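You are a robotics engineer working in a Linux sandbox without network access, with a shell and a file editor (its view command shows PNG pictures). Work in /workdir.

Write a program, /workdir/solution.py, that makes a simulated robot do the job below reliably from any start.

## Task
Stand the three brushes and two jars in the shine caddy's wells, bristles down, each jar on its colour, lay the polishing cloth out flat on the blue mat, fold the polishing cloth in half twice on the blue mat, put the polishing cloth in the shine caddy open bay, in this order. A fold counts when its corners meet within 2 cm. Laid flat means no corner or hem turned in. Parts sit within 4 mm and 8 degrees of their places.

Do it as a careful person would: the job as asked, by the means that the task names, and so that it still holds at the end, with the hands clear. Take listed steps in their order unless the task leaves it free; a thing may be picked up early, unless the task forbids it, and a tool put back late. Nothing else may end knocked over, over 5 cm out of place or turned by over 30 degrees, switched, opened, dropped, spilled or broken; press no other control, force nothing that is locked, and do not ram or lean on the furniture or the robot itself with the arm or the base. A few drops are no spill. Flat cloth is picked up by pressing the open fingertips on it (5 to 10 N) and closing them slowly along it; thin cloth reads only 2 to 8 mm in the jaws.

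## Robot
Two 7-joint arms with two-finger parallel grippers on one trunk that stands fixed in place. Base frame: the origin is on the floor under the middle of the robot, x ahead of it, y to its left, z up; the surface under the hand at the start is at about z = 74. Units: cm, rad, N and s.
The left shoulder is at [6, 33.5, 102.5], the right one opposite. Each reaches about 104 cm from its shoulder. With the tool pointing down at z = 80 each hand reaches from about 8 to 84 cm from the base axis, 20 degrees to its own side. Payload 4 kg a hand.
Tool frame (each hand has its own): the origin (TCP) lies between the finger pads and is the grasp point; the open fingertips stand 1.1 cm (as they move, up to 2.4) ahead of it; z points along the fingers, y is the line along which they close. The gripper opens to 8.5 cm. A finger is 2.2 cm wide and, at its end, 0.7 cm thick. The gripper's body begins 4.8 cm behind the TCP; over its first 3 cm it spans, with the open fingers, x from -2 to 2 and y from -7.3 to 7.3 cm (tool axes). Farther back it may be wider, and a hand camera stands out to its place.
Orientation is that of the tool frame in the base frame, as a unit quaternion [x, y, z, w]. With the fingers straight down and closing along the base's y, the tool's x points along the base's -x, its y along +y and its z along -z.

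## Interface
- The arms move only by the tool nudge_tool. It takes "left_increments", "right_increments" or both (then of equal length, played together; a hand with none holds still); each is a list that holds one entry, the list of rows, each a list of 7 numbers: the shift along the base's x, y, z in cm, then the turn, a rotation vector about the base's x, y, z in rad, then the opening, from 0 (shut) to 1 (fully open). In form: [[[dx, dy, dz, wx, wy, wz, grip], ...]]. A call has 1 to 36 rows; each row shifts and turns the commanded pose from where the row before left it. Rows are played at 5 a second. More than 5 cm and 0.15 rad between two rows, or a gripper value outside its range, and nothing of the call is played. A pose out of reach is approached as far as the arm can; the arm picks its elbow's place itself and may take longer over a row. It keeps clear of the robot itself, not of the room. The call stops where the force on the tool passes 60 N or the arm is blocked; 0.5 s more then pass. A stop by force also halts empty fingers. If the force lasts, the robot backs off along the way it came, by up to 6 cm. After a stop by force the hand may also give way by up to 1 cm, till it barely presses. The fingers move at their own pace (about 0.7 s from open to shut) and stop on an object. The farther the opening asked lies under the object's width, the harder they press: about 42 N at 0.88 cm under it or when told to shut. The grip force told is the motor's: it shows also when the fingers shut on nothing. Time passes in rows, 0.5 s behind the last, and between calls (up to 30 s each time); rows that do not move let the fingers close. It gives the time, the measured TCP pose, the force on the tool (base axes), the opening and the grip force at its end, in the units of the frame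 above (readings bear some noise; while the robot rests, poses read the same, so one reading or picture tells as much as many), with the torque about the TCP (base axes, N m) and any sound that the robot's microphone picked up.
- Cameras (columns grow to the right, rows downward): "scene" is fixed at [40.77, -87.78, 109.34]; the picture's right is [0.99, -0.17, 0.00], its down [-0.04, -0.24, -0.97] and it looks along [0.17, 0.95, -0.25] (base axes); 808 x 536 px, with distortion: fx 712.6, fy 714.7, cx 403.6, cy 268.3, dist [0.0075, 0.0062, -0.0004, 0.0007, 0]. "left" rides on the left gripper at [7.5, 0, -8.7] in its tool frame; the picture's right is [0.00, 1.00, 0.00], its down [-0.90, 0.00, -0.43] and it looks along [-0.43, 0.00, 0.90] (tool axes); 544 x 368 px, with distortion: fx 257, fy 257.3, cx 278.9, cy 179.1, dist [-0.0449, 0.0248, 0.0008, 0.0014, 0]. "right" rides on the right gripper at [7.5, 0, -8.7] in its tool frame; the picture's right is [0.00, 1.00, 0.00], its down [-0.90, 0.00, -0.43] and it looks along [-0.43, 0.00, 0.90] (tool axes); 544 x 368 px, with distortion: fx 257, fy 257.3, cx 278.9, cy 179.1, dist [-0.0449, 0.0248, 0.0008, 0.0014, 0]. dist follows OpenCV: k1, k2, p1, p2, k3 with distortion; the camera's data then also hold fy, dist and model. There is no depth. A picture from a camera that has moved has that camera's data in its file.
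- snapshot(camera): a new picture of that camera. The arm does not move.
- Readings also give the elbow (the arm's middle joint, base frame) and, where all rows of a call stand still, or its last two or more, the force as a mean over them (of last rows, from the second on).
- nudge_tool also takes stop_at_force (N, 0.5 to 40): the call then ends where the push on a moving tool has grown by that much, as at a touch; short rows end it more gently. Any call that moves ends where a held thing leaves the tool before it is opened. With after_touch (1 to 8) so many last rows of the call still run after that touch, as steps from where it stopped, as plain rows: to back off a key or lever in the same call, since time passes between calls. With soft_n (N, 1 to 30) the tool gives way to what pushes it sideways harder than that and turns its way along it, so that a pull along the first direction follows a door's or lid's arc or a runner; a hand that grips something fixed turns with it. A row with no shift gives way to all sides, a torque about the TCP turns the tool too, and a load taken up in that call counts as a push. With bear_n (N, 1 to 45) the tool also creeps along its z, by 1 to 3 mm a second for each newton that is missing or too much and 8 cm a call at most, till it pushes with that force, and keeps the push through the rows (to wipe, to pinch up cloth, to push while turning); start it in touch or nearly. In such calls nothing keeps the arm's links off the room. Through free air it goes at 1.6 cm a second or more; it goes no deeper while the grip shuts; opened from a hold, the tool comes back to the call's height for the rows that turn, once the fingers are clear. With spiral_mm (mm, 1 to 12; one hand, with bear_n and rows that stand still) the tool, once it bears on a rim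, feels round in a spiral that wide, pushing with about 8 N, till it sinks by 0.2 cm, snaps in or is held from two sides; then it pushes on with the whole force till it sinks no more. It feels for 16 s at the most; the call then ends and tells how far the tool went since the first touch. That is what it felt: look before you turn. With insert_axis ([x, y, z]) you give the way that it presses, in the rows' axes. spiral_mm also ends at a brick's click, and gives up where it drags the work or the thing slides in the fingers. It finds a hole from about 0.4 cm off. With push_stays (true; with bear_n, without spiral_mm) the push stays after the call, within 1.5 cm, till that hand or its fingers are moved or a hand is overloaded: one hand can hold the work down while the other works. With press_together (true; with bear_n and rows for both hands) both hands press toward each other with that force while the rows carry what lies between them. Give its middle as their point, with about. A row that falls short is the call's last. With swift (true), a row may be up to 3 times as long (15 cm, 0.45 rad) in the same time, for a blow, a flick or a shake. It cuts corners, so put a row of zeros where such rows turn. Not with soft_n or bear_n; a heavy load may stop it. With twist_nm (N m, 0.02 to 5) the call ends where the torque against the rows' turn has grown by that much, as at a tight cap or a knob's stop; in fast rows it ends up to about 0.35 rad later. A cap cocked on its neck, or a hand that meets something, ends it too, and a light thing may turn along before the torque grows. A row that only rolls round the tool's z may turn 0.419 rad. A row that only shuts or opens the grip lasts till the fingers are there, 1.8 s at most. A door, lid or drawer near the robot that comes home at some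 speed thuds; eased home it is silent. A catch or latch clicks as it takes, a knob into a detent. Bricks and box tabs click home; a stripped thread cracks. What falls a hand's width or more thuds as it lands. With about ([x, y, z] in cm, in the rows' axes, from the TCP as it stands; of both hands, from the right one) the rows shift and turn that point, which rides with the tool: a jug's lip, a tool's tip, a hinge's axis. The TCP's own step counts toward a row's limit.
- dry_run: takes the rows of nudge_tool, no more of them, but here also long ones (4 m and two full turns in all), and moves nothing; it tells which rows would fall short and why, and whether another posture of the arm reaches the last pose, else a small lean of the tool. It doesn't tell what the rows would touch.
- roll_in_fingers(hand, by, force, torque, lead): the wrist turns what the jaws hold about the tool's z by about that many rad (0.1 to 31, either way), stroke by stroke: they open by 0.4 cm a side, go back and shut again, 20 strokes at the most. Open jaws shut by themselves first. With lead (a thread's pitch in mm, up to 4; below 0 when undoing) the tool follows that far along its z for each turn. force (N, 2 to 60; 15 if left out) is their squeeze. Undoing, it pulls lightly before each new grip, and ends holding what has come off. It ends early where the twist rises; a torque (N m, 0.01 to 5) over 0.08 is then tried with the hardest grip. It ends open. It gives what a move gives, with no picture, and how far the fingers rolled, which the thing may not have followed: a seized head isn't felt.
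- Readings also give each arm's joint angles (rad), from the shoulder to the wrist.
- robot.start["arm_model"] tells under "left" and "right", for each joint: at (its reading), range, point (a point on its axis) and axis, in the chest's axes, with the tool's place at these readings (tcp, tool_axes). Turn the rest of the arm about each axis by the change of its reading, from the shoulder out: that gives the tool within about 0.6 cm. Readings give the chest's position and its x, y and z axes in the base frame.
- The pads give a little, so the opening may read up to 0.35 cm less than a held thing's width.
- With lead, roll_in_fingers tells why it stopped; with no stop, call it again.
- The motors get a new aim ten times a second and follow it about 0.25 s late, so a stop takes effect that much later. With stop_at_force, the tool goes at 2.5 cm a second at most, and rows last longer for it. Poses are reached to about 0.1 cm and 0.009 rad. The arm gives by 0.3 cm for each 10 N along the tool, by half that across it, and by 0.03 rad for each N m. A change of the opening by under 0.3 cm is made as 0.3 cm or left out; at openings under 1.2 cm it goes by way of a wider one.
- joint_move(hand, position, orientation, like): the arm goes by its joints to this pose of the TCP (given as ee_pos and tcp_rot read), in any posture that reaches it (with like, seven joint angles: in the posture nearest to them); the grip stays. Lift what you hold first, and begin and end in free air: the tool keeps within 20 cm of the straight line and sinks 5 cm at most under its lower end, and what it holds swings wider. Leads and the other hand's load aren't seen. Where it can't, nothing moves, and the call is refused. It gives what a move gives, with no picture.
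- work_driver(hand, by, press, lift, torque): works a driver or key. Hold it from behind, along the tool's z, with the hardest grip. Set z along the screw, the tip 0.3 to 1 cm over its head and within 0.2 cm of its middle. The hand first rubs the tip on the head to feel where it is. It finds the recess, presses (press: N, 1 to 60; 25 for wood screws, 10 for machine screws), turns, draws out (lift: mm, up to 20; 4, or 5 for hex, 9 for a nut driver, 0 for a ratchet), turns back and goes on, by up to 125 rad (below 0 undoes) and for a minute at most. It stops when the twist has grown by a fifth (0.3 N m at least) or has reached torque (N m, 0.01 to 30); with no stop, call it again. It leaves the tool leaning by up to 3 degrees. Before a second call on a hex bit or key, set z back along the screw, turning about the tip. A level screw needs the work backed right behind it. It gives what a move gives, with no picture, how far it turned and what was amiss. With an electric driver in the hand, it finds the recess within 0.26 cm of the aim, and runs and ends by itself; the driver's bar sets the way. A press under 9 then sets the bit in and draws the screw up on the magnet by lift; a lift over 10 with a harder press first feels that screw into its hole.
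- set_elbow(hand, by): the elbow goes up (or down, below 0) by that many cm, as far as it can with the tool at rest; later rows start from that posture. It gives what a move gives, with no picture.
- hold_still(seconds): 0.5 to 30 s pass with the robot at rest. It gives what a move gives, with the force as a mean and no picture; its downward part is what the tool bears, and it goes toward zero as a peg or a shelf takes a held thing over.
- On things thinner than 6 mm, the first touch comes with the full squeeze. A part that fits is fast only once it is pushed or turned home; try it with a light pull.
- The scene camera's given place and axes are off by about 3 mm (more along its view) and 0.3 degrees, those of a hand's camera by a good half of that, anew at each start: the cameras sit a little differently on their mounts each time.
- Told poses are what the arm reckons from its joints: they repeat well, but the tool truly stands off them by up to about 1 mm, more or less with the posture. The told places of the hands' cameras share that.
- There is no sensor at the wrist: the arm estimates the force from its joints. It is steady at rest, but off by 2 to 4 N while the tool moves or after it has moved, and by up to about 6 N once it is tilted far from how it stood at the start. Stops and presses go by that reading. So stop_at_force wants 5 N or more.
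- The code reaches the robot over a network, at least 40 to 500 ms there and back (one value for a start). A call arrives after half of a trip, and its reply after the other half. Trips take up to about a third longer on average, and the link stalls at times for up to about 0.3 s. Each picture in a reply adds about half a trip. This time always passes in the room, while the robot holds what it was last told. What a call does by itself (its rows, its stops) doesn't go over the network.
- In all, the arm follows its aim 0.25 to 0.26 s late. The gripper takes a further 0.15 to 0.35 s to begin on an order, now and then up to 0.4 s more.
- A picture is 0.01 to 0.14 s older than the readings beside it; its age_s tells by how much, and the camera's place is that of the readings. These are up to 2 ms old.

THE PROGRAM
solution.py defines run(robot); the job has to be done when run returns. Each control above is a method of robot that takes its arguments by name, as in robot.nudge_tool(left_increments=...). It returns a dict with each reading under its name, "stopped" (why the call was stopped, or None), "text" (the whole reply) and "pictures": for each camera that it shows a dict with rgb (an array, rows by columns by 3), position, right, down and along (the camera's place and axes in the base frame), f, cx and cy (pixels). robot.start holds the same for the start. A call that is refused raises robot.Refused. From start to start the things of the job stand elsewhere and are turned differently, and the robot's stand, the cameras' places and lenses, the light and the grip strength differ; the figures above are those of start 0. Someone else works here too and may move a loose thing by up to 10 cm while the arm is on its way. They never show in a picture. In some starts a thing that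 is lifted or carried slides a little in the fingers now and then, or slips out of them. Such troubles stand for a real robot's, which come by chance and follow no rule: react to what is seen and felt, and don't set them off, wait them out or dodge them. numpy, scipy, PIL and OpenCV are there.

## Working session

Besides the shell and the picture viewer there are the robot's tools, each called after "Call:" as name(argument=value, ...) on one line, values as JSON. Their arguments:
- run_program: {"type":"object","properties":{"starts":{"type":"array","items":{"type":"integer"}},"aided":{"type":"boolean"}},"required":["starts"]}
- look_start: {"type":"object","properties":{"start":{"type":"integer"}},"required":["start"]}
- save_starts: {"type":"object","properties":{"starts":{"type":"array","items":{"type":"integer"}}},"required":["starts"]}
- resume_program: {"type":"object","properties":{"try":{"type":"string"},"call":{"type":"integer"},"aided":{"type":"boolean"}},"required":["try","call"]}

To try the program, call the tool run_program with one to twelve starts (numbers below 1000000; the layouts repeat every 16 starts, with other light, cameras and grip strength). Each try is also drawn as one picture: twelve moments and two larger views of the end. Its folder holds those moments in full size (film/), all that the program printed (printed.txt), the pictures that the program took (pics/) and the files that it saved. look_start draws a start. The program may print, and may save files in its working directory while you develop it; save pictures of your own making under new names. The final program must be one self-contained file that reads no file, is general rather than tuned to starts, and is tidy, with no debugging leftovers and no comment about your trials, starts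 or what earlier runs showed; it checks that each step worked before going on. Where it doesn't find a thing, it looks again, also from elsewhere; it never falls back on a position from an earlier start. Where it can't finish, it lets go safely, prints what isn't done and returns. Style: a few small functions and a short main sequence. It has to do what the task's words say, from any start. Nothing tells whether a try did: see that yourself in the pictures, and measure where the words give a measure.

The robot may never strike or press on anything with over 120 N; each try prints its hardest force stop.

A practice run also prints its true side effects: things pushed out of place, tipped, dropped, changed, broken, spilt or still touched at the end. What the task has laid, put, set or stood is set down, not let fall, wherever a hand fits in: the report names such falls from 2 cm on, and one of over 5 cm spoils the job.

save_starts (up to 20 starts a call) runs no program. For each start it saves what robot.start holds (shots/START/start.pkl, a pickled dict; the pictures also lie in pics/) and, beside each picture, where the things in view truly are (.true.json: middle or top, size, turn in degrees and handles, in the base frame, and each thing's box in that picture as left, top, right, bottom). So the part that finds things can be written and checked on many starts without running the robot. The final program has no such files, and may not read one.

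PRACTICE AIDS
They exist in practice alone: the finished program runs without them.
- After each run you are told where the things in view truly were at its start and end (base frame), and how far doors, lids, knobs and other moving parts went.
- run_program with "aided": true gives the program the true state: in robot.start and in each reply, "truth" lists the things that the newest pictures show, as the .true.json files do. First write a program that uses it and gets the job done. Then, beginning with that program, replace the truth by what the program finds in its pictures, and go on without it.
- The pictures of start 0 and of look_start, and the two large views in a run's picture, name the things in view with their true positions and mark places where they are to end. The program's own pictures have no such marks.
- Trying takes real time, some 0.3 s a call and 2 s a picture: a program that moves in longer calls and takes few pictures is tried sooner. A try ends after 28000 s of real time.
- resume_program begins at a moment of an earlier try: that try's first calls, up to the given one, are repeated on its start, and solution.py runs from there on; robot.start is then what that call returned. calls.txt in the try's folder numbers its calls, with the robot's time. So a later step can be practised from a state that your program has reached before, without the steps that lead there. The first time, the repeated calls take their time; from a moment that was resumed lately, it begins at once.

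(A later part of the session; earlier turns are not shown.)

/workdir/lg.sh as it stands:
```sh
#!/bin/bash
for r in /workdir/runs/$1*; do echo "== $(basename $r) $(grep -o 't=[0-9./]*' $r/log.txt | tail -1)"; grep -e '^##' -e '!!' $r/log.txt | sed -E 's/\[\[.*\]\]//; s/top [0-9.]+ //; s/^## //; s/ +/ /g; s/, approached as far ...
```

```bash
cd /workdir; for s in 108 109 110 111 112 113 114 115 116 117 118 119; do echo "== $s"; grep -E '^## (meet (folded|rest|bay|laid)|box)' runs/108_start$s/log.txt | sed -E 's/\[\[.*//' | cut -c1-130; done
```

```text
== 108
## meet folded 10=0.1 32=1.5 
## box folded [54.8  8.7] [15.7 25.4 15.9 26.1] [0.3 0.4 0.3 0.3] [16.1 26.3] 407 
## meet folded 10=0.5 20=0.7 21=1.1 30=0.4 31=0.3 32=0.9 
## box folded [54.3  2.2] [16.6 12.6 16.1 12.9] [0.3 0.4 0.4 0.1] [13.1 16.8] 208 
## meet laid 10=0.5 20=0.7 21=0.3 30=0.8 31=0.4 32=0.2 
## meet rest 10=0.5 20=0.7 21=0.4 30=0.6 31=0.3 32=0.2 
## meet laid 10=0.5 20=0.7 21=0.4 30=0.7 31=0.3 32=0.2 
## meet bay 10=0.6 20=0.7 21=1.3 30=0.4 31=0.5 32=1.0 
## box bay [ 64.3 -21.6] [16.2 12.9 16.1 12.8] [0.3 0.1 0.4 0.3] [13.  16.6] 208 
== 109
== 110
## meet folded 10=2.2 32=0.8 
## box folded [54.7  7.5] [16.2 25.6 16.4 26. ] [0.2 0.4 0.6 0.1] [16.4 26.7] 419 
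## meet folded 10=1.2 20=0.9 21=2.1 30=0.9 31=1.7 32=0.8 
## box folded [54.9  0.3] [17.1 12.2 16.1 13.4] [0.4 0.4 0.2 0.4] [13.2 17.1] 209 
## meet laid 10=0.4 20=0.4 21=0.2 30=0.6 31=0.4 32=0.2 
## meet rest 10=1.1 20=0.5 21=1.4 30=0.7 31=1.3 32=0.4 
## meet laid 10=0.4 20=0.4 21=0.4 30=0.8 31=0.6 32=0.4 
## meet bay 10=1.2 20=1.1 21=1.9 30=0.8 31=1.4 32=1.0 
## box bay [ 64.5 -26.7] [16.7 12.7 15.9 13.1] [0.4 0.1 0.2 0.3] [13.2 16.9] 210 
== 111
## meet folded 10=2.1 32=1.4 
## box folded [55.2 11.3] [16.  25.8 16.3 25.8] [0.2 0.2 0.4 0.4] [16.5 26.6] 420 
## meet folded 10=1.7 20=0.4 21=1.7 30=1.1 31=2.0 32=0.9 
## box folded [54.9  4.6] [16.7 13.2 16.4 13.1] [0.2 0.5 0.3 0.4] [13.4 16.9] 216 
## meet laid 10=1.5 20=0.3 21=1.7 30=0.4 31=1.8 32=0.2 
## meet rest 10=1.4 20=0.4 21=1.7 30=0.9 31=1.9 32=0.6 
## meet laid 10=1.4 20=0.4 21=1.7 30=0.6 31=1.7 32=0.3 
## meet bay 10=1.5 20=0.5 21=2.0 30=1.8 31=2.7 32=1.4 
## box bay [ 60.7 -18.3] [16.1 13.1 16.6 12.6] [0.4 0.  0.7 0.4] [13.1 16.7] 209 
== 112
## meet folded 10=1.6 32=0.9 
## box folded [55.   6.6] [16.  25.9 15.7 25.9] [0.2 0.5 0.4 0.4] [16.1 26.6] 408 
## meet folded 10=1.3 20=1.2 21=1.5 30=1.2 31=1.4 32=1.0 
## box folded [54.9 -0.9] [16.8 12.8 16.2 13.5] [0.4 0.4 0.3 0.7] [13.5 16.9] 214 
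## meet laid 10=1.1 20=0.9 21=0.2 30=1.4 31=0.8 32=0.8 
## meet rest 10=1.1 20=1.0 21=0.5 30=1.4 31=1.1 32=0.7 
## meet laid 10=1.1 20=0.9 21=0.6 30=1.3 31=1.1 32=0.6 
## meet bay 10=1.3 20=1.5 21=0.9 30=1.6 31=1.2 32=0.9 
## box bay [ 61.2 -17.8] [16.4 13.3 16.  13.1] [0.3 0.3 0.5 0.3] [13.5 16.8] 212 
== 113
## meet folded 10=1.0 32=1.5 
## box folded [55.   5.9] [15.9 25.7 15.9 25.7] [0.4 0.7 0.2 0.3] [16.1 26.1] 406 
## meet folded 10=1.1 20=1.0 21=0.8 30=0.7 31=0.6 32=0.4 
## box folded [54.9 -1. ] [16.6 12.9 16.2 12.7] [0.  0.3 0.6 0.9] [13.  16.8] 208 
## meet laid 10=1.2 20=0.6 21=0.8 30=0.7 31=0.5 32=0.4 
## meet rest 10=1.1 20=0.6 21=0.6 30=0.8 31=0.4 32=0.3 
## meet laid 10=1.2 20=0.5 21=0.7 30=0.8 31=0.4 32=0.3 
## meet bay 10=1.1 20=1.2 21=0.8 30=0.8 31=0.5 32=0.5 
## box bay [ 61.7 -20.5] [16.2 13.2 14.8 13.1] [0.5 0.2 0.5 0.1] [13.3 16.4] 203 
== 114
## meet folded 10=0.8 32=1.7 
## box folded [55.1  6.6] [16.5 25.8 16.  26.1] [0.3 0.3 0.6 0.1] [16.5 26.4] 421 
## meet folded 10=0.7 20=1.4 21=1.9 30=1.9 31=1.9 32=1.8 
## box folded [55.1 -0.5] [16.8 12.8 16.2 13.1] [0.3 0.4 0.2 0.4] [13.1 16.9] 212 
## meet laid 10=0.5 20=0.6 21=0.9 30=2.1 31=1.8 32=1.7 
## meet rest 10=0.7 20=0.7 21=1.2 30=2.1 31=1.8 32=1.8 
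## meet laid 10=0.4 20=0.7 21=0.8 30=2.2 31=1.9 32=1.8 
## meet bay 10=0.7 20=1.4 21=1.9 30=2.0 31=1.8 32=1.9 
## box bay [ 64.5 -26.4] [16.4 12.7 17.1 13.1] [0.7 0.3 0.7 0.7] [13.2 17.1] 213 
== 115
## meet folded 10=0.7 32=1.2 
## box folded [55.1 10.2] [16.5 25.9 16.2 25.9] [0.5 0.5 0.5 0.2] [16.6 26.7] 421 
## meet folded 10=0.4 20=2.7 21=2.8 30=1.6 31=1.9 32=1.4 
## box folded [55.5  3.8] [16.7 12.9 16.5 12.9] [0.4 0.4 0.4 0.1] [13.2 17. ] 215 
## meet laid 10=0.5 20=1.4 21=0.9 30=0.3 31=0.3 32=1.1 
## meet rest 10=0.5 20=1.5 21=1.3 30=0.5 31=0.4 32=1.1 
## meet laid 10=0.6 20=1.2 21=0.8 30=0.4 31=0.2 32=0.8 
## meet bay 10=0.6 20=2.2 21=2.3 30=1.2 31=1.4 32=1.1 
## box bay [ 64.9 -16.2] [16.  13.  16.8 12.4] [0.2 0.2 0.3 0.4] [13.  16.8] 208 
== 116
## meet folded 10=0.9 32=1.1 
## box folded [54.8 11.6] [16.3 25.5 16.  25.5] [0.3 0.3 0.3 0. ] [16.4 26. ] 411 
== 117
## meet folded 10=1.2 32=1.2 
## box folded [54.6  8. ] [15.6 26.  16.  26. ] [0.1 0.5 0.6 0.1] [16.1 26.6] 411 
## meet folded 10=1.0 20=1.1 21=0.5 30=2.0 31=1.1 32=1.1 
## box folded [54.2  1.4] [15.9 13.3 16.  12.7] [0.1 0.7 0.5 0.2] [13.4 16.2] 206 
## meet laid 10=0.2 20=0.6 21=0.6 30=0.3 31=0.4 32=0.8 
## meet rest 10=1.0 20=1.2 21=0.7 30=1.2 31=0.2 32=0.8 
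## meet laid 10=0.1 20=0.6 21=0.6 30=0.4 31=0.4 32=0.7 
## meet bay 10=0.9 20=1.3 21=0.5 30=1.5 31=0.6 32=0.6 
## box bay [ 64.7 -27.6] [16.5 13.  16.3 12.6] [0.3 0.3 0.2 0. ] [13.  16.6] 210 
== 118
## meet folded 10=0.6 32=0.9 
## box folded [55.   7.1] [16.2 25.8 16.5 26.3] [0.3 0.4 0.8 0.2] [16.5 26.7] 423 
## meet folded 10=1.0 20=0.6 21=1.3 30=0.7 31=1.2 32=0.5 
## box folded [55.1  0.3] [16.6 12.7 16.3 13.1] [0.4 0.4 0.2 0.4] [13.2 16.8] 211 
## meet laid 10=1.2 20=0.5 21=1.2 30=0.6 31=1.0 32=1.0 
## meet rest 10=1.1 20=0.5 21=1.1 30=0.7 31=0.8 32=1.0 
## meet laid 10=1.1 20=0.5 21=1.0 30=0.8 31=0.7 32=1.0 
## meet bay 10=1.2 20=0.9 21=1.0 30=0.8 31=1.0 32=0.3 
## box bay [ 64.2 -27. ] [16.3 13.1 16.1 12.7] [0.4 0.3 0.3 0.4] [13.3 16.4] 208 
== 119
## meet folded 10=3.7 32=0.9 
## box folded [54.8  6.7] [16.3 25.8 15.8 25.5] [0.3 0.1 0.8 0. ] [16.4 26.1] 411 
## meet folded 10=2.6 20=1.9 21=2.8 30=2.4 31=2.6 32=0.8 
## box folded [54.9 -0.2] [16.4 12.6 16.1 12.7] [0.3 0.1 0.6 0.1] [12.9 16.7] 205 
## meet laid 10=2.3 20=0.9 21=3.0 30=0.8 31=2.3 32=0.8 
## meet rest 10=2.2 20=1.0 21=3.0 30=0.9 31=2.6 32=0.8 
## meet laid 10=2.3 20=1.1 21=3.0 30=0.8 31=2.5 32=0.5 
## meet bay 10=2.4 20=1.4 21=2.9 30=1.6 31=2.4 32=0.9 
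## box bay [ 64.5 -26.2] [16.3 13.1 16.8 12.7] [0.6 0.2 0.7 0.2] [13.3 16.9] 213 
```

```bash
cd /workdir; awk '/STEP parts done/{f=1} f' runs/108_start109/log.txt | grep -v snap | sed -E 's/ f=\[[^]]*\]//g; s/ e=\[[^]]*\]//g' | cut -c1-260 | sed -n 1,110p
```

```text
## STEP parts done
[136] t=301.9/401 r p=[50.05, -22.17, 101.96] a=[30, 30, 0] gap=8.5 q=[0.8, 0.1, 0.8, 2.0, -0.5, 0.6, 0.8]
[137] t=304.9/403 l p=[57.8, 12.4, 110.19] a=[-20, 30, 0] gap=8.46 q=[0.6, 0.2, 0.3, 1.6, -0.1, 0.8, 0.1]
## blue [52.8 -9.6] [88.8 25.6]
[139] t=306.9/405 r p=[49.9, -22.08, 101.97] a=[30, 30, 0] gap=8.5 q=[0.8, 0.1, 0.8, 2.0, -0.5, 0.6, 0.8]
[140] t=308.0/406 l p=[58.52, 12.42, 110.24] a=[-20, 30, 0] gap=8.46 q=[0.6, 0.2, 0.3, 1.5, -0.1, 0.8, 0.1]
## look {} [[72.9, 5.5, 74.2], [72.4, -3.8, 74.2], [89.0, -1.2, 74.4], [84.7, 10.0, 74.2]] open 0.29 top 81.0 edges [ 9.3 16.8 12.  12.6]
## flat? [81.6 -0.7] [14.8 16.2 17.2 16.7] [0.6 1.  3.4 1.8] 1.2 245
## doubts 11.0 12.0 11.8 []
## STEP None
[143] t=309.7/409
   !! ['left hand out of reach, approached as far as the arm can: row 1']
[144] t=310.7/410
   !! ['right hand out of reach, approached as far as the arm can: row 1']
[145] t=311.7/410 r p=[49.91, -22.06, 101.98] a=[30, 30, 0] gap=8.5 q=[0.8, 0.1, 0.8, 2.0, -0.5, 0.6, 0.8]
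[146] t=312.7/411
   !! ['left hand out of reach, approached as far as the arm can: row 1']
[147] t=315.8/413 l p=[71.47, 4.89, 86.3] a=[-5, 18, 0] gap=3.16 q=[0.6, 0.9, 0.4, 1.1, -0.2, 0.9, -0.2]
   tip [71.4  5.6] [ 1.   -0.07] [-5. 18.  0.]
[149] t=317.4/415 l p=[72.91, 5.52, 80.16] a=[-5, 18, 0] gap=3.16 q=[0.6, 1.0, 0.3, 1.1, -0.2, 0.8, -0.2]
[150] t=320.9/422 STOP l p=[73.0, 5.41, 76.89] a=[-5, 18, 0] gap=3.16 q=[0.6, 1.1, 0.3, 1.1, -0.3, 0.7, -0.2]
   touch 0.34
[151] t=327.0/444 l p=[72.96, 5.44, 76.95] a=[-5, 18, 0] gap=0.55 q=[0.6, 1.1, 0.3, 1.1, -0.3, 0.7, -0.2]
[152] t=328.5/450 l p=[72.91, 5.43, 77.37] a=[-5, 18, 0] gap=0.23 q=[0.6, 1.1, 0.3, 1.1, -0.2, 0.7, -0.2]
## w l 0.23
[153] t=330.2/457 l p=[72.92, 5.5, 91.11] a=[-5, 18, 0] gap=0.23 q=[0.6, 0.9, 0.3, 0.9, -0.2, 1.0, -0.2] r p=[49.91, -22.06, 101.97] a=[30, 30, 0] gap=8.5 q=[0.8, 0.1, 0.8, 2.0, -0.5, 0.6, 0.8]
[154] t=334.3/471 l p=[57.63, 0.09, 119.12] a=[-45, 45, 0] gap=0.23 q=[0.4, 0.2, -0.0, 1.4, -0.3, 0.8, 0.5]
[155] t=339.6/487 l p=[86.61, 17.15, 90.15] a=[-40, 42, 0] gap=0.23 q=[0.0, 1.0, -0.1, 1.0, -0.7, 0.7, 1.1]
[156] t=342.5/498 r p=[57.98, 2.21, 98.08] a=[45, 28, 0] gap=8.5 q=[0.9, 0.6, 0.6, 1.5, -0.7, 0.8, 0.7]
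## trailed 24.8
[158] t=344.2/504
   !! ['right hand out of reach, approached as far as the arm can: row 1']
[159] t=346.7/512 r p=[70.1, 4.55, 86.2] a=[25, 18, 0] gap=3.16 q=[0.8, 1.0, 0.6, 0.9, -0.5, 1.0, 0.2]
   tip [70.8  4.8] [0.91 0.41] [25. 18.  0.]
[161] t=348.9/520 r p=[72.06, 5.35, 79.9] a=[25, 18, 0] gap=3.16 q=[0.7, 1.1, 0.6, 0.8, -0.6, 1.0, 0.2]
[162] t=352.4/530 STOP r p=[72.01, 5.3, 76.77] a=[25, 18, 0] gap=3.16 q=[0.7, 1.2, 0.5, 0.9, -0.6, 0.9, 0.2]
   touch 0.22
[163] t=354.3/539 r p=[72.04, 5.41, 76.83] a=[25, 18, 0] gap=0.2 q=[0.7, 1.2, 0.5, 0.9, -0.6, 0.9, 0.2]
[164] t=355.2/545 r p=[72.05, 5.34, 77.23] a=[25, 18, 0] gap=0.2 q=[0.7, 1.2, 0.5, 0.9, -0.6, 0.9, 0.2]
## w r 0.2
[165] t=357.9/558 l p=[71.15, 20.08, 100.94] a=[-25, 40, 0] gap=0.23 q=[0.1, 0.5, 0.1, 1.6, -0.6, 0.5, 0.8] r p=[71.3, -4.02, 100.92] a=[25, 40, 0] gap=0.2 q=[0.7, 0.6, 0.5, 1.4, -0.6, 0.5, 0.5]
[166] t=363.5/581 STOP l p=[71.11, 28.69, 100.89] a=[-25, 41, 0] gap=0.23 q=[-0.1, 0.5, -0.0, 1.6, -0.7, 0.5, 1.1] r p=[71.34, -12.57, 100.96] a=[25, 40, 0] gap=0.16 q=[0.5, 0.5, 0.3, 1.5, -0.7, 0.5, 0.7]
## diagonal 38.9
[167] t=365.8/588 l p=[84.39, 27.77, 97.99] a=[-25, 42, 0] gap=0.23 q=[-0.0, 0.8, 0.1, 1.1, -0.6, 0.6, 0.9] r p=[84.23, -11.71, 97.79] a=[25, 42, 0] gap=0.16 q=[0.4, 0.8, 0.3, 1.1, -0.7, 0.6, 0.7]
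[168] t=370.5/606 l p=[56.23, 24.65, 78.96] a=[-25, 45, 0] gap=0.23 q=[-0.7, 1.1, -1.0, 2.3, -0.4, -0.8, 1.3] r p=[56.08, -8.62, 78.75] a=[25, 45, 0] gap=0.16 q=[-0.0, 1.0, -0.7, 2.2, -0.5, -0.8, 0.8]
## laid diagonal
[171] t=372.9/614 r p=[56.1, -8.66, 78.76] a=[25, 45, 0] gap=4.49 q=[-0.0, 1.0, -0.7, 2.2, -0.5, -0.8, 0.8]
[172] t=374.7/619 r p=[50.55, -14.9, 92.54] a=[25, 45, 0] gap=4.49 q=[-0.3, 0.4, -0.8, 2.4, -0.6, -0.4, 0.8]
[173] t=378.6/632 r p=[61.87, 1.78, 100.02] a=[20, 30, 0] gap=8.46 q=[1.2, 0.7, 1.1, 1.4, -0.8, 0.8, 0.3]
[175] t=381.7/642
   !! ['right hand out of reach, approached as far as the arm can: row 1']
[176] t=383.8/651 r p=[70.77, 12.83, 84.92] a=[20, 38, 0] gap=3.2 q=[0.8, 1.0, 0.2, 1.2, 0.1, 0.4, -0.5]
   tip [76.7 14.7] [-0.96 -0.28] [20. 38.  0.]
[178] t=385.3/656 r p=[74.94, 14.14, 79.98] a=[20, 38, 0] gap=3.16 q=[0.8, 1.1, 0.2, 1.0, 0.1, 0.4, -0.4]
[179] t=388.9/665 STOP r p=[74.95, 14.14, 76.86] a=[20, 38, 0] gap=3.2 q=[0.8, 1.2, 0.2, 1.0, 0.1, 0.4, -0.4]
   touch 0.34
[180] t=390.8/671 r p=[74.9, 14.29, 76.9] a=[20, 39, 0] gap=0.16 q=[0.8, 1.2, 0.2, 1.0, 0.1, 0.4, -0.5]
[181] t=391.8/676 r p=[74.96, 14.18, 77.32] a=[20, 38, 0] gap=0.16 q=[0.8, 1.2, 0.2, 1.0, 0.1, 0.4, -0.5]
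## w r 0.16
## took corner
[182] t=393.4/685 STOP l p=[56.72, 24.22, 86.67] a=[-24, 45, 0] gap=0.23 q=[-0.7, 0.8, -1.1, 2.3, -0.7, -0.5, 1.3] r p=[74.2, 13.01, 85.2] a=[21, 38, 0] gap=0.0 q=[0.8, 1.0, 0.2, 1.0, 0.1, 0.5, -0.4]
   !! ['stopped in row 3 (right hand): the held thing left the tool; the commanded pose is now the measured one']
Trying again: the cloth slipped out of the fingers.
[183] t=395.1/691 r p=[74.2, 13.01, 85.17] a=[20, 38, 0] gap=4.49 q=[0.8, 1.0, 0.2, 1.0, 0.1, 0.5, -0.4]
[184] t=396.6/695 r p=[71.22, 7.0, 94.14] a=[20, 38, 0] gap=4.49 q=[0.7, 0.8, 0.2, 1.3, 0.1, 0.5, -0.3]
[185] t=400.6/711 STOP l p=[52.16, 9.38, 108.22] a=[-30, 36, 0] gap=0.0 q=[0.9, 0.1, 0.5, 1.8, -0.2, 0.6, 0.2]
   !! ['stopped in row 14 (left hand): the held thing left the tool; the commanded pose is now the measured one']
[186] t=402.3/713 l p=[52.15, 9.38, 108.21] a=[-30, 36, 0] gap=4.49 q=[0.9, 0.1, 0.5, 1.8, -0.2, 0.6, 0.2]
[187] t=403.8/715 l p=[52.13, 9.33, 94.11] a=[-30, 36, 0] gap=4.49 q=[0.5, 0.3, 0.1, 2.1, -0.6, 0.1, 0.7]
[188] t=406.7/717 r p=[49.98, -21.96, 101.98] a=[30, 30, 0] gap=8.46 q=[-0.2, 0.1, -0.3, 2.0, -0.3, 0.6, 0.6]
[189] t=408.4/719 l p=[58.53, 12.45, 110.13] a=[-20, 30, 0] gap=8.46 q=[0.8, 0.3, 0.6, 1.5, -0.2, 0.9, 0.2]
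## look {} [[67.4, 21.7, 74.2], [62.7, 13.0, 74.6], [63.2, -9.2, 74.3], [65.0, 14.8, 74.0]] open 0.32 top 78.8 edges [ 9.9 22.2 24.1  7.3]
## flat? [60.   7.6] [15.  18.2 11.3 33.6] [1.9 1.2 1.6 0.4] 2.9 256
## doubts 5.3 12.8 17.5 []
## STEP None
[192] t=410.2/722
   !! ['left hand out of reach, approached as far as the arm can: row 1']
[193] t=411.2/723
   !! ['right hand out of reach, approached as far as the arm can: row 1']
[194] t=412.1/724 r p=[49.96, -21.97, 101.98] a=[30, 30, 0] gap=8.46 q=[-0.2, 0.1, -0.3, 2.0, -0.3, 0.6, 0.6]
[195] t=413.2/725
   !! ['left hand out of reach, approached as far as the arm can: row 1']
[196] t=415.9/726 l p=[66.09, 19.21, 86.17] a=[55, 18, 0] gap=3.2 q=[0.8, 1.0, 0.9, 1.3, -0.4, 1.0, -1.0]
   tip [68.2 21.6] [-0.53 -0.85] [55. 18.  0.]
[198] t=417.5/728 l p=[67.62, 20.63, 80.08] a=[55, 18, 0] gap=3.2 q=[0.7, 1.0, 0.8, 1.3, -0.5, 0.9, -1.0]
[199] t=420.9/732 STOP l p=[67.62, 20.57, 76.84] a=[55, 18, 0] gap=3.2 q=[0.7, 1.1, 0.8, 1.3, -0.5, 0.9, -1.0]
   touch 0.29
[200] t=422.8/737 l p=[67.61, 20.69, 76.91] a=[55, 18, 0] gap=0.27 q=[0.7, 1.1, 0.8, 1.3, -0.5, 0.9, -1.0]
[201] t=423.7/739 l p=[67.58, 20.56, 77.33] a=[55, 18, 0] gap=0.27 q=[0.7, 1.1, 0.8, 1.3, -0.5, 0.9, -1.0]
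## w l 0.27
[202] t=425.2/743 l p=[67.58, 20.62, 91.14] a=[55, 18, 0] gap=0.27 q=[0.7, 0.9, 0.8, 1.2, -0.4, 1.2, -1.0] r p=[49.97, -21.97, 101.97] a=[30, 30, 0] gap=8.46 q=[-0.2, 0.1, -0.3, 2.0, -0.3, 0.6, 0.6]
[203] t=428.5/754 STOP l p=[60.97, 6.9, 109.89] a=[-12, 37, -5] gap=0.0 q=[0.9, 0.3, 0.6, 1.6, -0.2, 0.7, -0.1]
   !! ['stopped in row 13 (left hand): the held thing left the tool; the commanded pose is now the measured one']
Trying again: the cloth slipped out of the fingers.
[204] t=430.2/755 l p=[60.97, 6.88, 109.92] a=[-12, 37, -5] gap=4.49 q=[0.9, 0.3, 0.6, 1.6, -0.2, 0.7, -0.1] r p=[49.96, -21.97, 101.98] a=[30, 30, 0] gap=4.49 q=[-0.2, 0.1, -0.3, 2.0, -0.3, 0.6, 0.6]
[205] t=431.3/756 l p=[57.93, 12.86, 109.86] a=[-12, 37, -6] gap=4.45 q=[0.9, 0.2, 0.6, 1.7, -0.2, 0.6, -0.0] r p=[46.87, -28.01, 102.07] a=[30, 30, 0] gap=4.49 q=[-0.3, 0.0, -0.2, 2.1, -0.5, 0.7, 1.0]
[206] t=433.2/758 r p=[49.96, -22.11, 102.02] a=[30, 30, 0] gap=8.46 q=[-0.2, 0.1, -0.3, 2.0, -0.3, 0.6, 0.6]
[207] t=434.8/759 l p=[58.52, 12.42, 110.13] a=[-20, 30, 0] gap=8.46 q=[0.8, 0.3, 0.5, 1.5, -0.2, 0.9, 0.1]
## look {} [[70.8, 21.9, 74.5], [63.0, 13.0, 74.7], [62.9, -9.3, 74.3], [64.8, 14.9, 74.0]] open 0.29 top 77.9 edges [11.8 22.3 24.3  9.2]
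## flat? [62.4  7.7] [18.8 15.3 10.6 36.6] [2.7 0.3 2.1 0.3] 2.5 231
## doubts 5.7 10.4 17.0 []
## STEP None
[210] t=436.6/762
   !! ['left hand out of reach, approached as far as the arm can: row 1']
[211] t=437.6/763
   !! ['right hand out of reach, approached as far as the arm can: row 1']
[212] t=439.9/764 l p=[49.98, 38.05, 102.06] a=[-30, 30, 0] gap=8.46 q=[0.1, 0.1, 0.6, 2.0, -0.7, 0.9, 1.4]
[213] t=441.0/765
   !! ['right hand out of reach, approached as far as the arm can: row 1']
[214] t=445.1/768 r p=[60.85, -6.36, 86.13] a=[-55, 18, 0] gap=3.24 q=[0.9, 0.9, 0.5, 1.2, -0.1, 1.1, -1.4]
```

```bash
cd /workdir; for s in 109 111 116; do echo "=== $s"; grep -B4 -E '^Trying' runs/108_start$s/log.txt | grep -v snap | sed -E 's/ f=\[[^]]*\]//g; s/ e=\[[^]]*\]//g' | cut -c1-230 | grep -E '^\[|!!|Trying|^##' | grep -v 'as far as the arm can: row 1.\]' ; done
```

```text
=== 109
## width 3.59
[54] t=134.4/166 r p=[60.98, -26.3, 82.28] a=[0, 34, 0] gap=3.59 q=[-0.1, 0.7, -0.3, 2.1, -1.0, -0.3, 0.9]
[55] t=136.3/169 STOP r p=[71.83, -28.25, 82.29] a=[0, 34, 0] gap=0.0 q=[0.3, 0.8, 0.3, 1.7, -1.2, 0.2, 1.0]
   !! ['stopped in row 7 (right hand): the held thing left the tool; the commanded pose is now the measured one']
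Trying again: the shine brush slipped out of the fingers.
## w r 0.16
## took corner
[182] t=393.4/685 STOP l p=[56.72, 24.22, 86.67] a=[-24, 45, 0] gap=0.23 q=[-0.7, 0.8, -1.1, 2.3, -0.7, -0.5, 1.3] r p=[74.2, 13.01, 85.2] a=[21, 38, 0] gap=0.0 q=[0.8, 1.0, 0.2, 1.0, 0.1, 0.5, -0.4]
   !! ['stopped in row 3 (right hand): the held thing left the tool; the commanded pose is now the measured one']
Trying again: the cloth slipped out of the fingers.
## w l 0.27
[202] t=425.2/743 l p=[67.58, 20.62, 91.14] a=[55, 18, 0] gap=0.27 q=[0.7, 0.9, 0.8, 1.2, -0.4, 1.2, -1.0] r p=[49.97, -21.97, 101.97] a=[30, 30, 0] gap=8.46 q=[-0.2, 0.1, -0.3, 2.0, -0.3, 0.6, 0.6]
[203] t=428.5/754 STOP l p=[60.97, 6.9, 109.89] a=[-12, 37, -5] gap=0.0 q=[0.9, 0.3, 0.6, 1.6, -0.2, 0.7, -0.1]
   !! ['stopped in row 13 (left hand): the held thing left the tool; the commanded pose is now the measured one']
Trying again: the cloth slipped out of the fingers.
[223] t=464.2/820
[224] t=466.2/826 STOP r p=[58.93, 17.03, 109.6] a=[45, 37, 0] gap=0.2 q=[0.7, 0.6, -0.1, 1.1, 0.0, 0.8, 0.0]
   !! ['stopped in row 7 (right hand): the arm was blocked; the commanded pose is now the measured one']
Trying again: the hands cannot get there.
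[258] t=536.0/1034
[259] t=537.8/1046 STOP l p=[65.14, 20.17, 82.13] a=[-31, 20, -5] gap=0.2 q=[0.3, 0.8, 0.3, 1.6, -0.7, 0.6, 1.0] r p=[74.66, -5.78, 99.73] a=[29, 41, 0] gap=0.35 q=[0.3, 0.6, -0.0, 1.4, -0.2, 0.5, 0.3]
   !! ['stopped in row 6 (left hand): the arm was blocked; the commanded pose is now the measured one']
Trying again: the hands cannot get there.
[292] t=601.9/1203
[293] t=603.6/1208 STOP l p=[65.5, 21.23, 82.26] a=[-31, 21, -4] gap=0.23 q=[0.3, 0.8, 0.4, 1.6, -0.8, 0.6, 1.1] r p=[74.77, -6.04, 99.78] a=[29, 41, 0] gap=0.27 q=[0.3, 0.6, 0.0, 1.4, -0.3, 0.5, 0.4]
   !! ['stopped in row 5 (left hand): the arm was blocked; the commanded pose is now the measured one']
Trying again: the hands cannot get there.
[326] t=668.5/1348
[327] t=670.2/1354 STOP l p=[66.06, 22.52, 82.32] a=[-26, 22, -4] gap=0.23 q=[0.2, 0.8, 0.2, 1.6, -0.7, 0.6, 0.9] r p=[74.41, -6.8, 99.87] a=[28, 40, 0] gap=0.35 q=[0.3, 0.6, -0.1, 1.4, -0.2, 0.4, 0.3]
   !! ['stopped in row 6 (left hand): the arm was blocked; the commanded pose is now the measured one']
Trying again: the hands cannot get there.
[357] t=733.7/1505 l p=[67.36, 18.74, 77.25] a=[-60, 19, 0] gap=0.31 q=[0.2, 0.9, 0.2, 1.4, -0.7, 0.7, 1.4]
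## w l 0.31
[358] t=735.4/1510 STOP l p=[68.37, 20.08, 87.83] a=[-51, 24, 1] gap=0.0 q=[0.2, 0.7, 0.3, 1.4, -0.7, 0.8, 1.3] r p=[82.59, -2.91, 98.84] a=[37, 43, 0] gap=0.2 q=[0.3, 0.9, -0.0, 1.0, -0.4, 0.6, 0.6]
   !! ['stopped in row 4 (left hand): the held thing left the tool; the commanded pose is now the measured one']
Trying again: the cloth slipped out of the fingers.
## w l 0.35
[379] t=778.8/1610 l p=[51.53, 6.63, 91.05] a=[-15, 18, 0] gap=0.35 q=[1.0, 0.5, 0.6, 1.8, -0.3, 0.6, 0.0] r p=[50.12, -22.03, 102.1] a=[30, 30, 0] gap=8.46 q=[0.1, 0.1, -0.0, 2.0, -0.4, 0.6, 0.7]
[380] t=780.3/1615 STOP l p=[53.41, 4.35, 100.05] a=[-24, 26, -2] gap=0.0 q=[1.0, 0.4, 0.6, 1.7, -0.3, 0.7, 0.1]
   !! ['stopped in row 5 (left hand): the held thing left the tool; the commanded pose is now the measured one']
Trying again: the cloth slipped out of the fingers.
## w l 0.23
[397] t=803.3/1654 l p=[74.07, 10.63, 91.11] a=[30, 18, 0] gap=0.23 q=[0.7, 1.0, 0.8, 0.8, -0.4, 1.2, -0.7] r p=[50.07, -22.03, 102.13] a=[30, 30, 0] gap=8.46 q=[0.1, 0.1, -0.0, 2.0, -0.4, 0.6, 0.7]
[398] t=807.0/1667 STOP l p=[57.77, 0.15, 118.82] a=[-44, 45, 0] gap=0.0 q=[0.7, 0.2, 0.4, 1.5, -0.5, 0.8, 0.6]
   !! ['stopped in row 16 (left hand): the held thing left the tool; the commanded pose is now the measured one']
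Trying again: the cloth slipped out of the fingers.
[429] t=865.2/1833
[430] t=867.1/1839 STOP l p=[68.14, 23.43, 85.76] a=[-26, 26, -4] gap=0.23 q=[0.2, 0.7, 0.2, 1.6, -0.7, 0.6, 1.0] r p=[72.28, -8.24, 100.48] a=[26, 40, 0] gap=0.23 q=[0.3, 0.6, 0.0, 1.5, -0.2, 0.4, 0.3]
   !! ['stopped in row 6 (left hand): the arm was blocked; the commanded pose is now the measured one']
Trying again: the hands cannot get there.
[449] t=896.6/1901 l p=[63.54, 19.82, 77.27] a=[-30, 18, 0] gap=0.7 q=[0.3, 0.8, 0.2, 1.7, -0.6, 0.4, 0.9]
## w l 0.7
[450] t=898.3/1908 STOP l p=[63.52, 19.84, 91.24] a=[-30, 18, 0] gap=0.0 q=[0.4, 0.6, 0.3, 1.6, -0.4, 0.8, 0.7] r p=[49.9, -22.01, 101.98] a=[30, 30, 0] gap=8.5 q=[-0.1, 0.1, -0.2, 2.0, -0.4, 0.6, 0.7]
   !! ['stopped in row 4 (left hand): the held thing left the tool; the commanded pose is now the measured one']
Trying again: the cloth slipped out of the fingers.
[495] t=985.0/2133
[496] t=986.7/2138 STOP l p=[70.09, 23.7, 95.23] a=[-29, 35, -1] gap=0.0 q=[0.2, 0.6, 0.3, 1.6, -0.8, 0.6, 1.1] r p=[73.11, -7.46, 100.2] a=[27, 40, 0] gap=0.23 q=[0.3, 0.6, -0.1, 1.4, -0.1, 0.4, 0.2]
   !! ['stopped in row 4 (left hand): the held thing left the tool; the commanded pose is now the measured one']
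Trying again: the cloth slipped out of the fingers.
## w l 0.27
[516] t=1026.9/2233 l p=[55.7, 7.68, 91.1] a=[-95, 18, 0] gap=0.27 q=[0.3, 0.7, -0.0, 1.4, -0.4, 1.0, 1.5] r p=[49.91, -21.95, 102.0] a=[30, 30, 0] gap=8.46 q=[-0.2, 0.1, -0.3, 2.0, -0.3, 0.6, 0.6]
[517] t=1028.9/2240 STOP l p=[56.87, 3.29, 107.04] a=[-66, 33, 3] gap=0.0 q=[0.3, 0.4, 0.0, 1.5, -0.5, 0.9, 1.1]
   !! ['stopped in row 7 (left hand): the held thing left the tool; the commanded pose is now the measured one']
Trying again: the cloth slipped out of the fingers.
## w r 0.97
[534] t=1054.2/2284 l p=[49.95, 37.97, 102.03] a=[-30, 30, 0] gap=8.5 q=[0.1, 0.1, 0.6, 2.0, -0.7, 0.9, 1.4] r p=[63.02, 3.88, 91.09] a=[55, 18, 0] gap=0.97 q=[0.4, 0.8, -0.3, 1.1, 0.1, 0.9, 0.4]
[535] t=1056.3/2293 STOP r p=[60.41, 9.64, 104.42] a=[50, 31, -1] gap=0.0 q=[0.5, 0.6, -0.3, 1.2, 0.1, 0.8, 0.2]
   !! ['stopped in row 7 (right hand): the held thing left the tool; the commanded pose is now the measured one']
Trying again: the cloth slipped out of the fingers.
## w l 0.2
[552] t=1083.1/2340 l p=[58.67, 12.82, 91.04] a=[35, 18, 0] gap=0.2 q=[0.9, 0.7, 0.7, 1.5, -0.2, 0.9, -0.9] r p=[50.03, -21.9, 101.94] a=[30, 30, 0] gap=8.5 q=[-0.1, 0.1, -0.3, 2.0, -0.3, 0.6, 0.6]
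[553] t=1086.0/2352 STOP l p=[57.93, 3.68, 110.84] a=[-21, 38, -4] gap=0.0 q=[0.8, 0.2, 0.3, 1.6, -0.1, 0.7, -0.1]
   !! ['stopped in row 11 (left hand): the held thing left the tool; the commanded pose is now the measured one']
Trying again: the cloth slipped out of the fingers.
[584] t=1137.1/2477
[585] t=1139.0/2481 STOP l p=[71.24, 19.9, 100.93] a=[-25, 40, 0] gap=0.16 q=[0.2, 0.5, 0.1, 1.6, -0.6, 0.5, 0.8] r p=[70.36, -3.35, 94.56] a=[25, 35, 1] gap=0.23 q=[0.4, 0.7, -0.1, 1.4, 0.0, 0.4, -0.0]
   !! ['stopped in row 3 (right hand): the arm was blocked; the commanded pose is now the measured one']
Trying again: the hands cannot get there.
=== 111
## meet gripped [[79.0, 26.5, 74.2], [48.6, 24.5, 75.9], [49.7, 0.9, 75.2], [79.2, 1.1, 74.5]] open 0.96
[221] t=459.6/890 STOP l p=[50.26, 23.46, 88.69] a=[-90, 48, 46] gap=0.16 q=[-1.2, 1.2, -1.2, 2.2, 0.4, 0.0, 2.1] r p=[50.21, -0.65, 88.75] a=[91, 4, -46] gap=0.0 q=[1.4, 0.6, 0.7, 2.1, 1.9, 0.2, -1.2]
   !! ['stopped in row 8 (right hand): the held thing left the tool; the commanded pose is now the measured one']
Trying again: the cloth slipped out of the fingers.
[238] t=491.6/954
[239] t=492.5/954 r p=[63.32, 1.41, 87.09] a=[91, 19, -1] gap=3.24 q=[3.1, -1.3, 1.6, 1.1, 1.2, 1.4, 0.6]
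   !! ['right hand out of reach, approached as far as the arm can: row 1 (row 1: joint 1 at its end (1 is at the shoulder); shor']
Trying again: the hands cannot get there.
=== 116
## w l 0.15
[119] t=228.1/357 l p=[71.3, 27.02, 100.89] a=[-25, 40, 0] gap=0.12 q=[0.1, 0.5, 0.2, 1.6, -0.8, 0.6, 1.1] r p=[71.15, -0.96, 100.98] a=[26, 41, 0] gap=0.27 q=[0.9, 0.7, 0.9, 1.4, -1.0, 0.7, 0.7]
[120] t=232.4/379 STOP l p=[71.33, 33.9, 100.96] a=[-25, 40, 0] gap=0.0 q=[-0.1, 0.5, 0.2, 1.6, -0.8, 0.7, 1.2] r p=[71.16, -7.88, 100.91] a=[26, 40, 0] gap=0.27 q=[0.8, 0.6, 0.8, 1.5, -1.1, 0.6, 0.9]
   !! ['stopped in row 18 (left hand): the held thing left the tool; the commanded pose is now the measured one']
Trying again: the cloth slipped out of the fingers.
[205] t=431.7/997 l p=[71.27, 27.03, 100.99] a=[-25, 40, 0] gap=0.27 q=[-0.2, 0.5, -0.3, 1.6, -0.4, 0.5, 0.8] r p=[71.25, -0.98, 100.98] a=[25, 40, 0] gap=0.24 q=[0.5, 0.6, 0.1, 1.4, -0.1, 0.5, 0.1]
[206] t=434.7/1010 STOP l p=[71.23, 30.05, 100.94] a=[-26, 40, 0] gap=0.27 q=[-0.3, 0.5, -0.3, 1.6, -0.4, 0.5, 0.9] r p=[71.23, -3.93, 100.99] a=[25, 40, 0] gap=0.24 q=[0.4, 0.6, 0.1, 1.4, -0.1, 0.4, 0.1]
## diagonal 31.7
[207] t=436.5/1017 r p=[71.29, -4.12, 100.98] a=[24, 40, 0] gap=4.05 q=[0.5, 0.6, 0.1, 1.4, -0.1, 0.4, 0.1]
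Trying again: the cloth does not open.
[392] t=915.6/2140
[393] t=917.9/2147 l p=[61.14, 5.04, 82.29] a=[0, 25, 15] gap=0.21 q=[0.3, 1.0, -0.9, 1.4, 1.4, 1.2, -1.5] r p=[46.21, 8.02, 81.85] a=[-9, 75, 21] gap=0.24 q=[0.8, 1.4, -0.9, 1.8, 2.2, 2.0, -3.1]
   !! ['right hand out of reach, approached as far as the arm can: row 1 (row 1: joint 6, 7 at its end (1 is at the shoulder); s']
Trying again: the hands cannot get there.
```

```bash
cd /workdir; grep -E '^## look' runs/108_start109/log.txt | cut -c1-150; grep -E '^\[(218|219|220|221|222|223|224|225|226|255|256|257|258|259)\]' -A1 runs/108_start109/log.txt | grep -v '^--' | cut -c1-330
```

```text
## look {} [[72.9, 5.5, 74.2], [72.4, -3.8, 74.2], [89.0, -1.2, 74.4], [84.7, 10.0, 74.2]] open 0.29 top 81.0 edges [ 9.3 16.8 12.  12.6]
## look {} [[67.4, 21.7, 74.2], [62.7, 13.0, 74.6], [63.2, -9.2, 74.3], [65.0, 14.8, 74.0]] open 0.32 top 78.8 edges [ 9.9 22.2 24.1  7.3]
## look {} [[70.8, 21.9, 74.5], [63.0, 13.0, 74.7], [62.9, -9.3, 74.3], [64.8, 14.9, 74.0]] open 0.29 top 77.9 edges [11.8 22.3 24.3  9.2]
## look {} [[65.7, 20.4, 74.2], [65.6, 4.0, 74.7], [77.3, 8.1, 76.1], [64.8, 14.9, 74.0]] open 0.25 top 79.8 edges [16.4 12.5 14.4  5.6]
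## look {} [[77.4, 2.8, 74.3], [78.4, -8.6, 74.2], [76.0, -0.6, 75.3], [65.9, 17.6, 74.0]] open 0.36 top 79.4 edges [11.4  8.4 20.9 18.7]
## look {} [[76.1, 3.8, 74.6], [76.3, -8.7, 74.7], [74.0, 1.4, 75.7], [66.1, 19.0, 74.0]] open 0.33 top 79.8 edges [12.5 10.4 19.4 18.2]
## look {} [[70.6, 8.2, 74.3], [74.4, -8.0, 74.6], [74.4, -3.6, 74.9], [66.4, 20.0, 74.0]] open 0.32 top 80.0 edges [16.6  4.4 24.9 12.5]
## look {} [[50.4, 5.6, 74.1], [75.1, 7.7, 75.3], [73.8, 7.2, 74.9], [66.4, 20.0, 74.0]] open 0.36 top 77.9 edges [24.8  1.4 14.8 21.5]
## look {} [[52.4, 6.3, 75.5], [70.7, 5.9, 75.9], [72.6, 6.6, 75.0], [66.4, 20.0, 74.0]] open 0.4 top 77.4 edges [18.3  2.2 14.8 19.6]
## look {} [[61.5, 13.2, 75.3], [62.0, -0.4, 74.6], [72.6, 11.5, 75.0], [65.7, 17.3, 74.0]] open 0.3 top 79.2 edges [13.6 15.9  9.1  6. ]
## look {} [[69.4, 14.5, 75.6], [73.4, -5.7, 74.2], [73.5, -3.8, 74.9], [67.0, 19.7, 74.0]] open 0.3 top 80.1 edges [20.6  2.  24.4  5.9]
## look {} [[65.5, 17.6, 75.4], [73.4, -4.9, 74.2], [73.3, -3.4, 74.8], [67.0, 19.7, 74.0]] open 0.34 top 78.9 edges [23.9  1.6 24.   2.9]
## look {} [[56.5, 7.3, 74.2], [75.2, 7.9, 75.0], [59.9, 9.7, 75.2], [67.0, 19.7, 74.0]] open 0.31 top 78.6 edges [18.7 15.4 12.3 16.2]
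## look {} [[57.4, 13.3, 74.2], [73.4, 7.3, 74.2], [60.0, 9.0, 74.2], [67.0, 19.7, 74.0]] open 0.27 top 79.3 edges [17.1 13.5 12.8 11.5]
## look {} [[58.9, 12.3, 74.2], [69.3, 3.1, 76.0], [69.1, 14.0, 77.2], [67.0, 19.7, 74.0]] open 0.2 top 80.9 edges [14.  11.   6.9 11. ]
## look {} [[59.6, 19.1, 74.8], [67.0, 8.2, 74.2], [66.1, -2.6, 74.7], [65.5, 17.5, 74.0]] open 0.25 top 80.1 edges [13.2 10.8 20.1  6.2]
[218] t=452.7/783 r p=[61.9, -8.0, 76.82] a=[-56, 18, 0] f=[0.8, -2.2, 4.2] gap=0.23 e=[31, -7, 124] q=[0.8, 1.0, 0.5, 1.2, -0.1, 0.9, -1.4]
[219] t=453.6/786 r p=[61.88, -8.13, 77.26] a=[-56, 18, 0] f=[1.2, -1.6, -1.3] gap=0.23 e=[31, -7, 124] q=[0.8, 1.0, 0.5, 1.2, -0.1, 0.9, -1.4]
## w r 0.23
[220] t=455.9/794 l p=[49.98, 37.99, 102.0] a=[-30, 30, 0] f=[-0.3, 0.0, -0.6] gap=8.46 e=[12, 33, 144] q=[0.1, 0.1, 0.6, 2.0, -0.7, 0.9, 1.4] r p=[61.88, -8.04, 91.03] a=[-56, 18, 0] f=[0.7, -1.6, 1.2] gap=0.23 e=[28, -10, 130] q=[0.8, 0.8, 0.5, 1.1, -0.1, 1.2, -1.4]
[221] t=462.1/815 STOP r p=[58.86, 16.67, 109.46] a=[45, 37, 0] f=[3.6, -0.7, -11.9] gap=0.2 e=[24, -19, 138] q=[0.7, 0.6, -0.1, 1.1, 0.0, 0.8, 0.0]
   !! ['stopped in row 25 (right hand): the arm was blocked; the commanded pose is now the measured one']
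[222] t=463.2/818
   !! ['left hand out of reach, approached as far as the arm can: row 1']
[223] t=464.2/820
   !! ['right hand out of reach, approached as far as the arm can: row 1']
[224] t=466.2/826 STOP r p=[58.93, 17.03, 109.6] a=[45, 37, 0] f=[4.4, -1.4, -12.2] gap=0.2 e=[24, -18, 138] q=[0.7, 0.6, -0.1, 1.1, 0.0, 0.8, 0.0]
   !! ['stopped in row 7 (right hand): the arm was blocked; the commanded pose is now the measured one']
[225] t=468.7/832 l p=[49.97, 37.96, 102.06] a=[-30, 30, 0] f=[0.1, -0.1, -1.0] gap=4.52 e=[12, 33, 144] q=[0.1, 0.1, 0.6, 2.0, -0.7, 0.9, 1.4]
[226] t=469.8/835 l p=[46.89, 43.97, 101.99] a=[-30, 30, 0] f=[0.0, -0.1, -0.5] gap=4.49 e=[13, 34, 144] q=[-0.0, 0.1, 0.7, 2.0, -0.7, 1.0, 1.6]
[227] t=475.9/854 r p=[74.6, 8.0, 78.51] a=[30, 36, 0] f=[2.0, -2.3, 0.9] gap=0.2 e=[38, -15, 123] q=[0.5, 1.1, -0.0, 1.2, 0.1, 0.3, -0.1]
[255] t=531.8/1018 l p=[64.45, 13.2, 77.19] a=[-45, 18, 0] f=[0.6, 2.1, -0.6] gap=0.23 e=[36, 21, 130] q=[0.4, 0.9, 0.2, 1.5, -0.7, 0.6, 1.1]
## w l 0.23
[256] t=534.0/1028 STOP l p=[64.62, 18.08, 82.18] a=[-36, 19, -3] f=[-1.2, -4.1, -11.7] gap=0.2 e=[34, 24, 132] q=[0.3, 0.8, 0.3, 1.6, -0.7, 0.7, 1.0] r p=[78.73, -4.23, 98.83] a=[33, 42, 0] f=[0.0, -0.3, 2.1] gap=0.35 e=[34, -26, 133] q=[0.2, 0.8, -0.1, 1.2, -0.2, 0.5, 0.4]
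   !! ['stopped in row 8 (left hand): the arm was blocked; the commanded pose is now the measured one']
[257] t=535.0/1031
   !! ['left hand out of reach, approached as far as the arm can: row 1']
[258] t=536.0/1034
   !! ['right hand out of reach, approached as far as the arm can: row 1']
[259] t=537.8/1046 STOP l p=[65.14, 20.17, 82.13] a=[-31, 20, -5] f=[-0.5, -3.4, -11.4] gap=0.2 e=[34, 26, 133] q=[0.3, 0.8, 0.3, 1.6, -0.7, 0.6, 1.0] r p=[74.66, -5.78, 99.73] a=[29, 41, 0] f=[0.1, 0.4, 0.3] gap=0.35 e=[30, -26, 136] q=[0.3, 0.6, -0.0, 1.4, -0.2, 0.5, 0.3]
   !! ['stopped in row 6 (left hand): the arm was blocked; the commanded pose is now the measured one']
```

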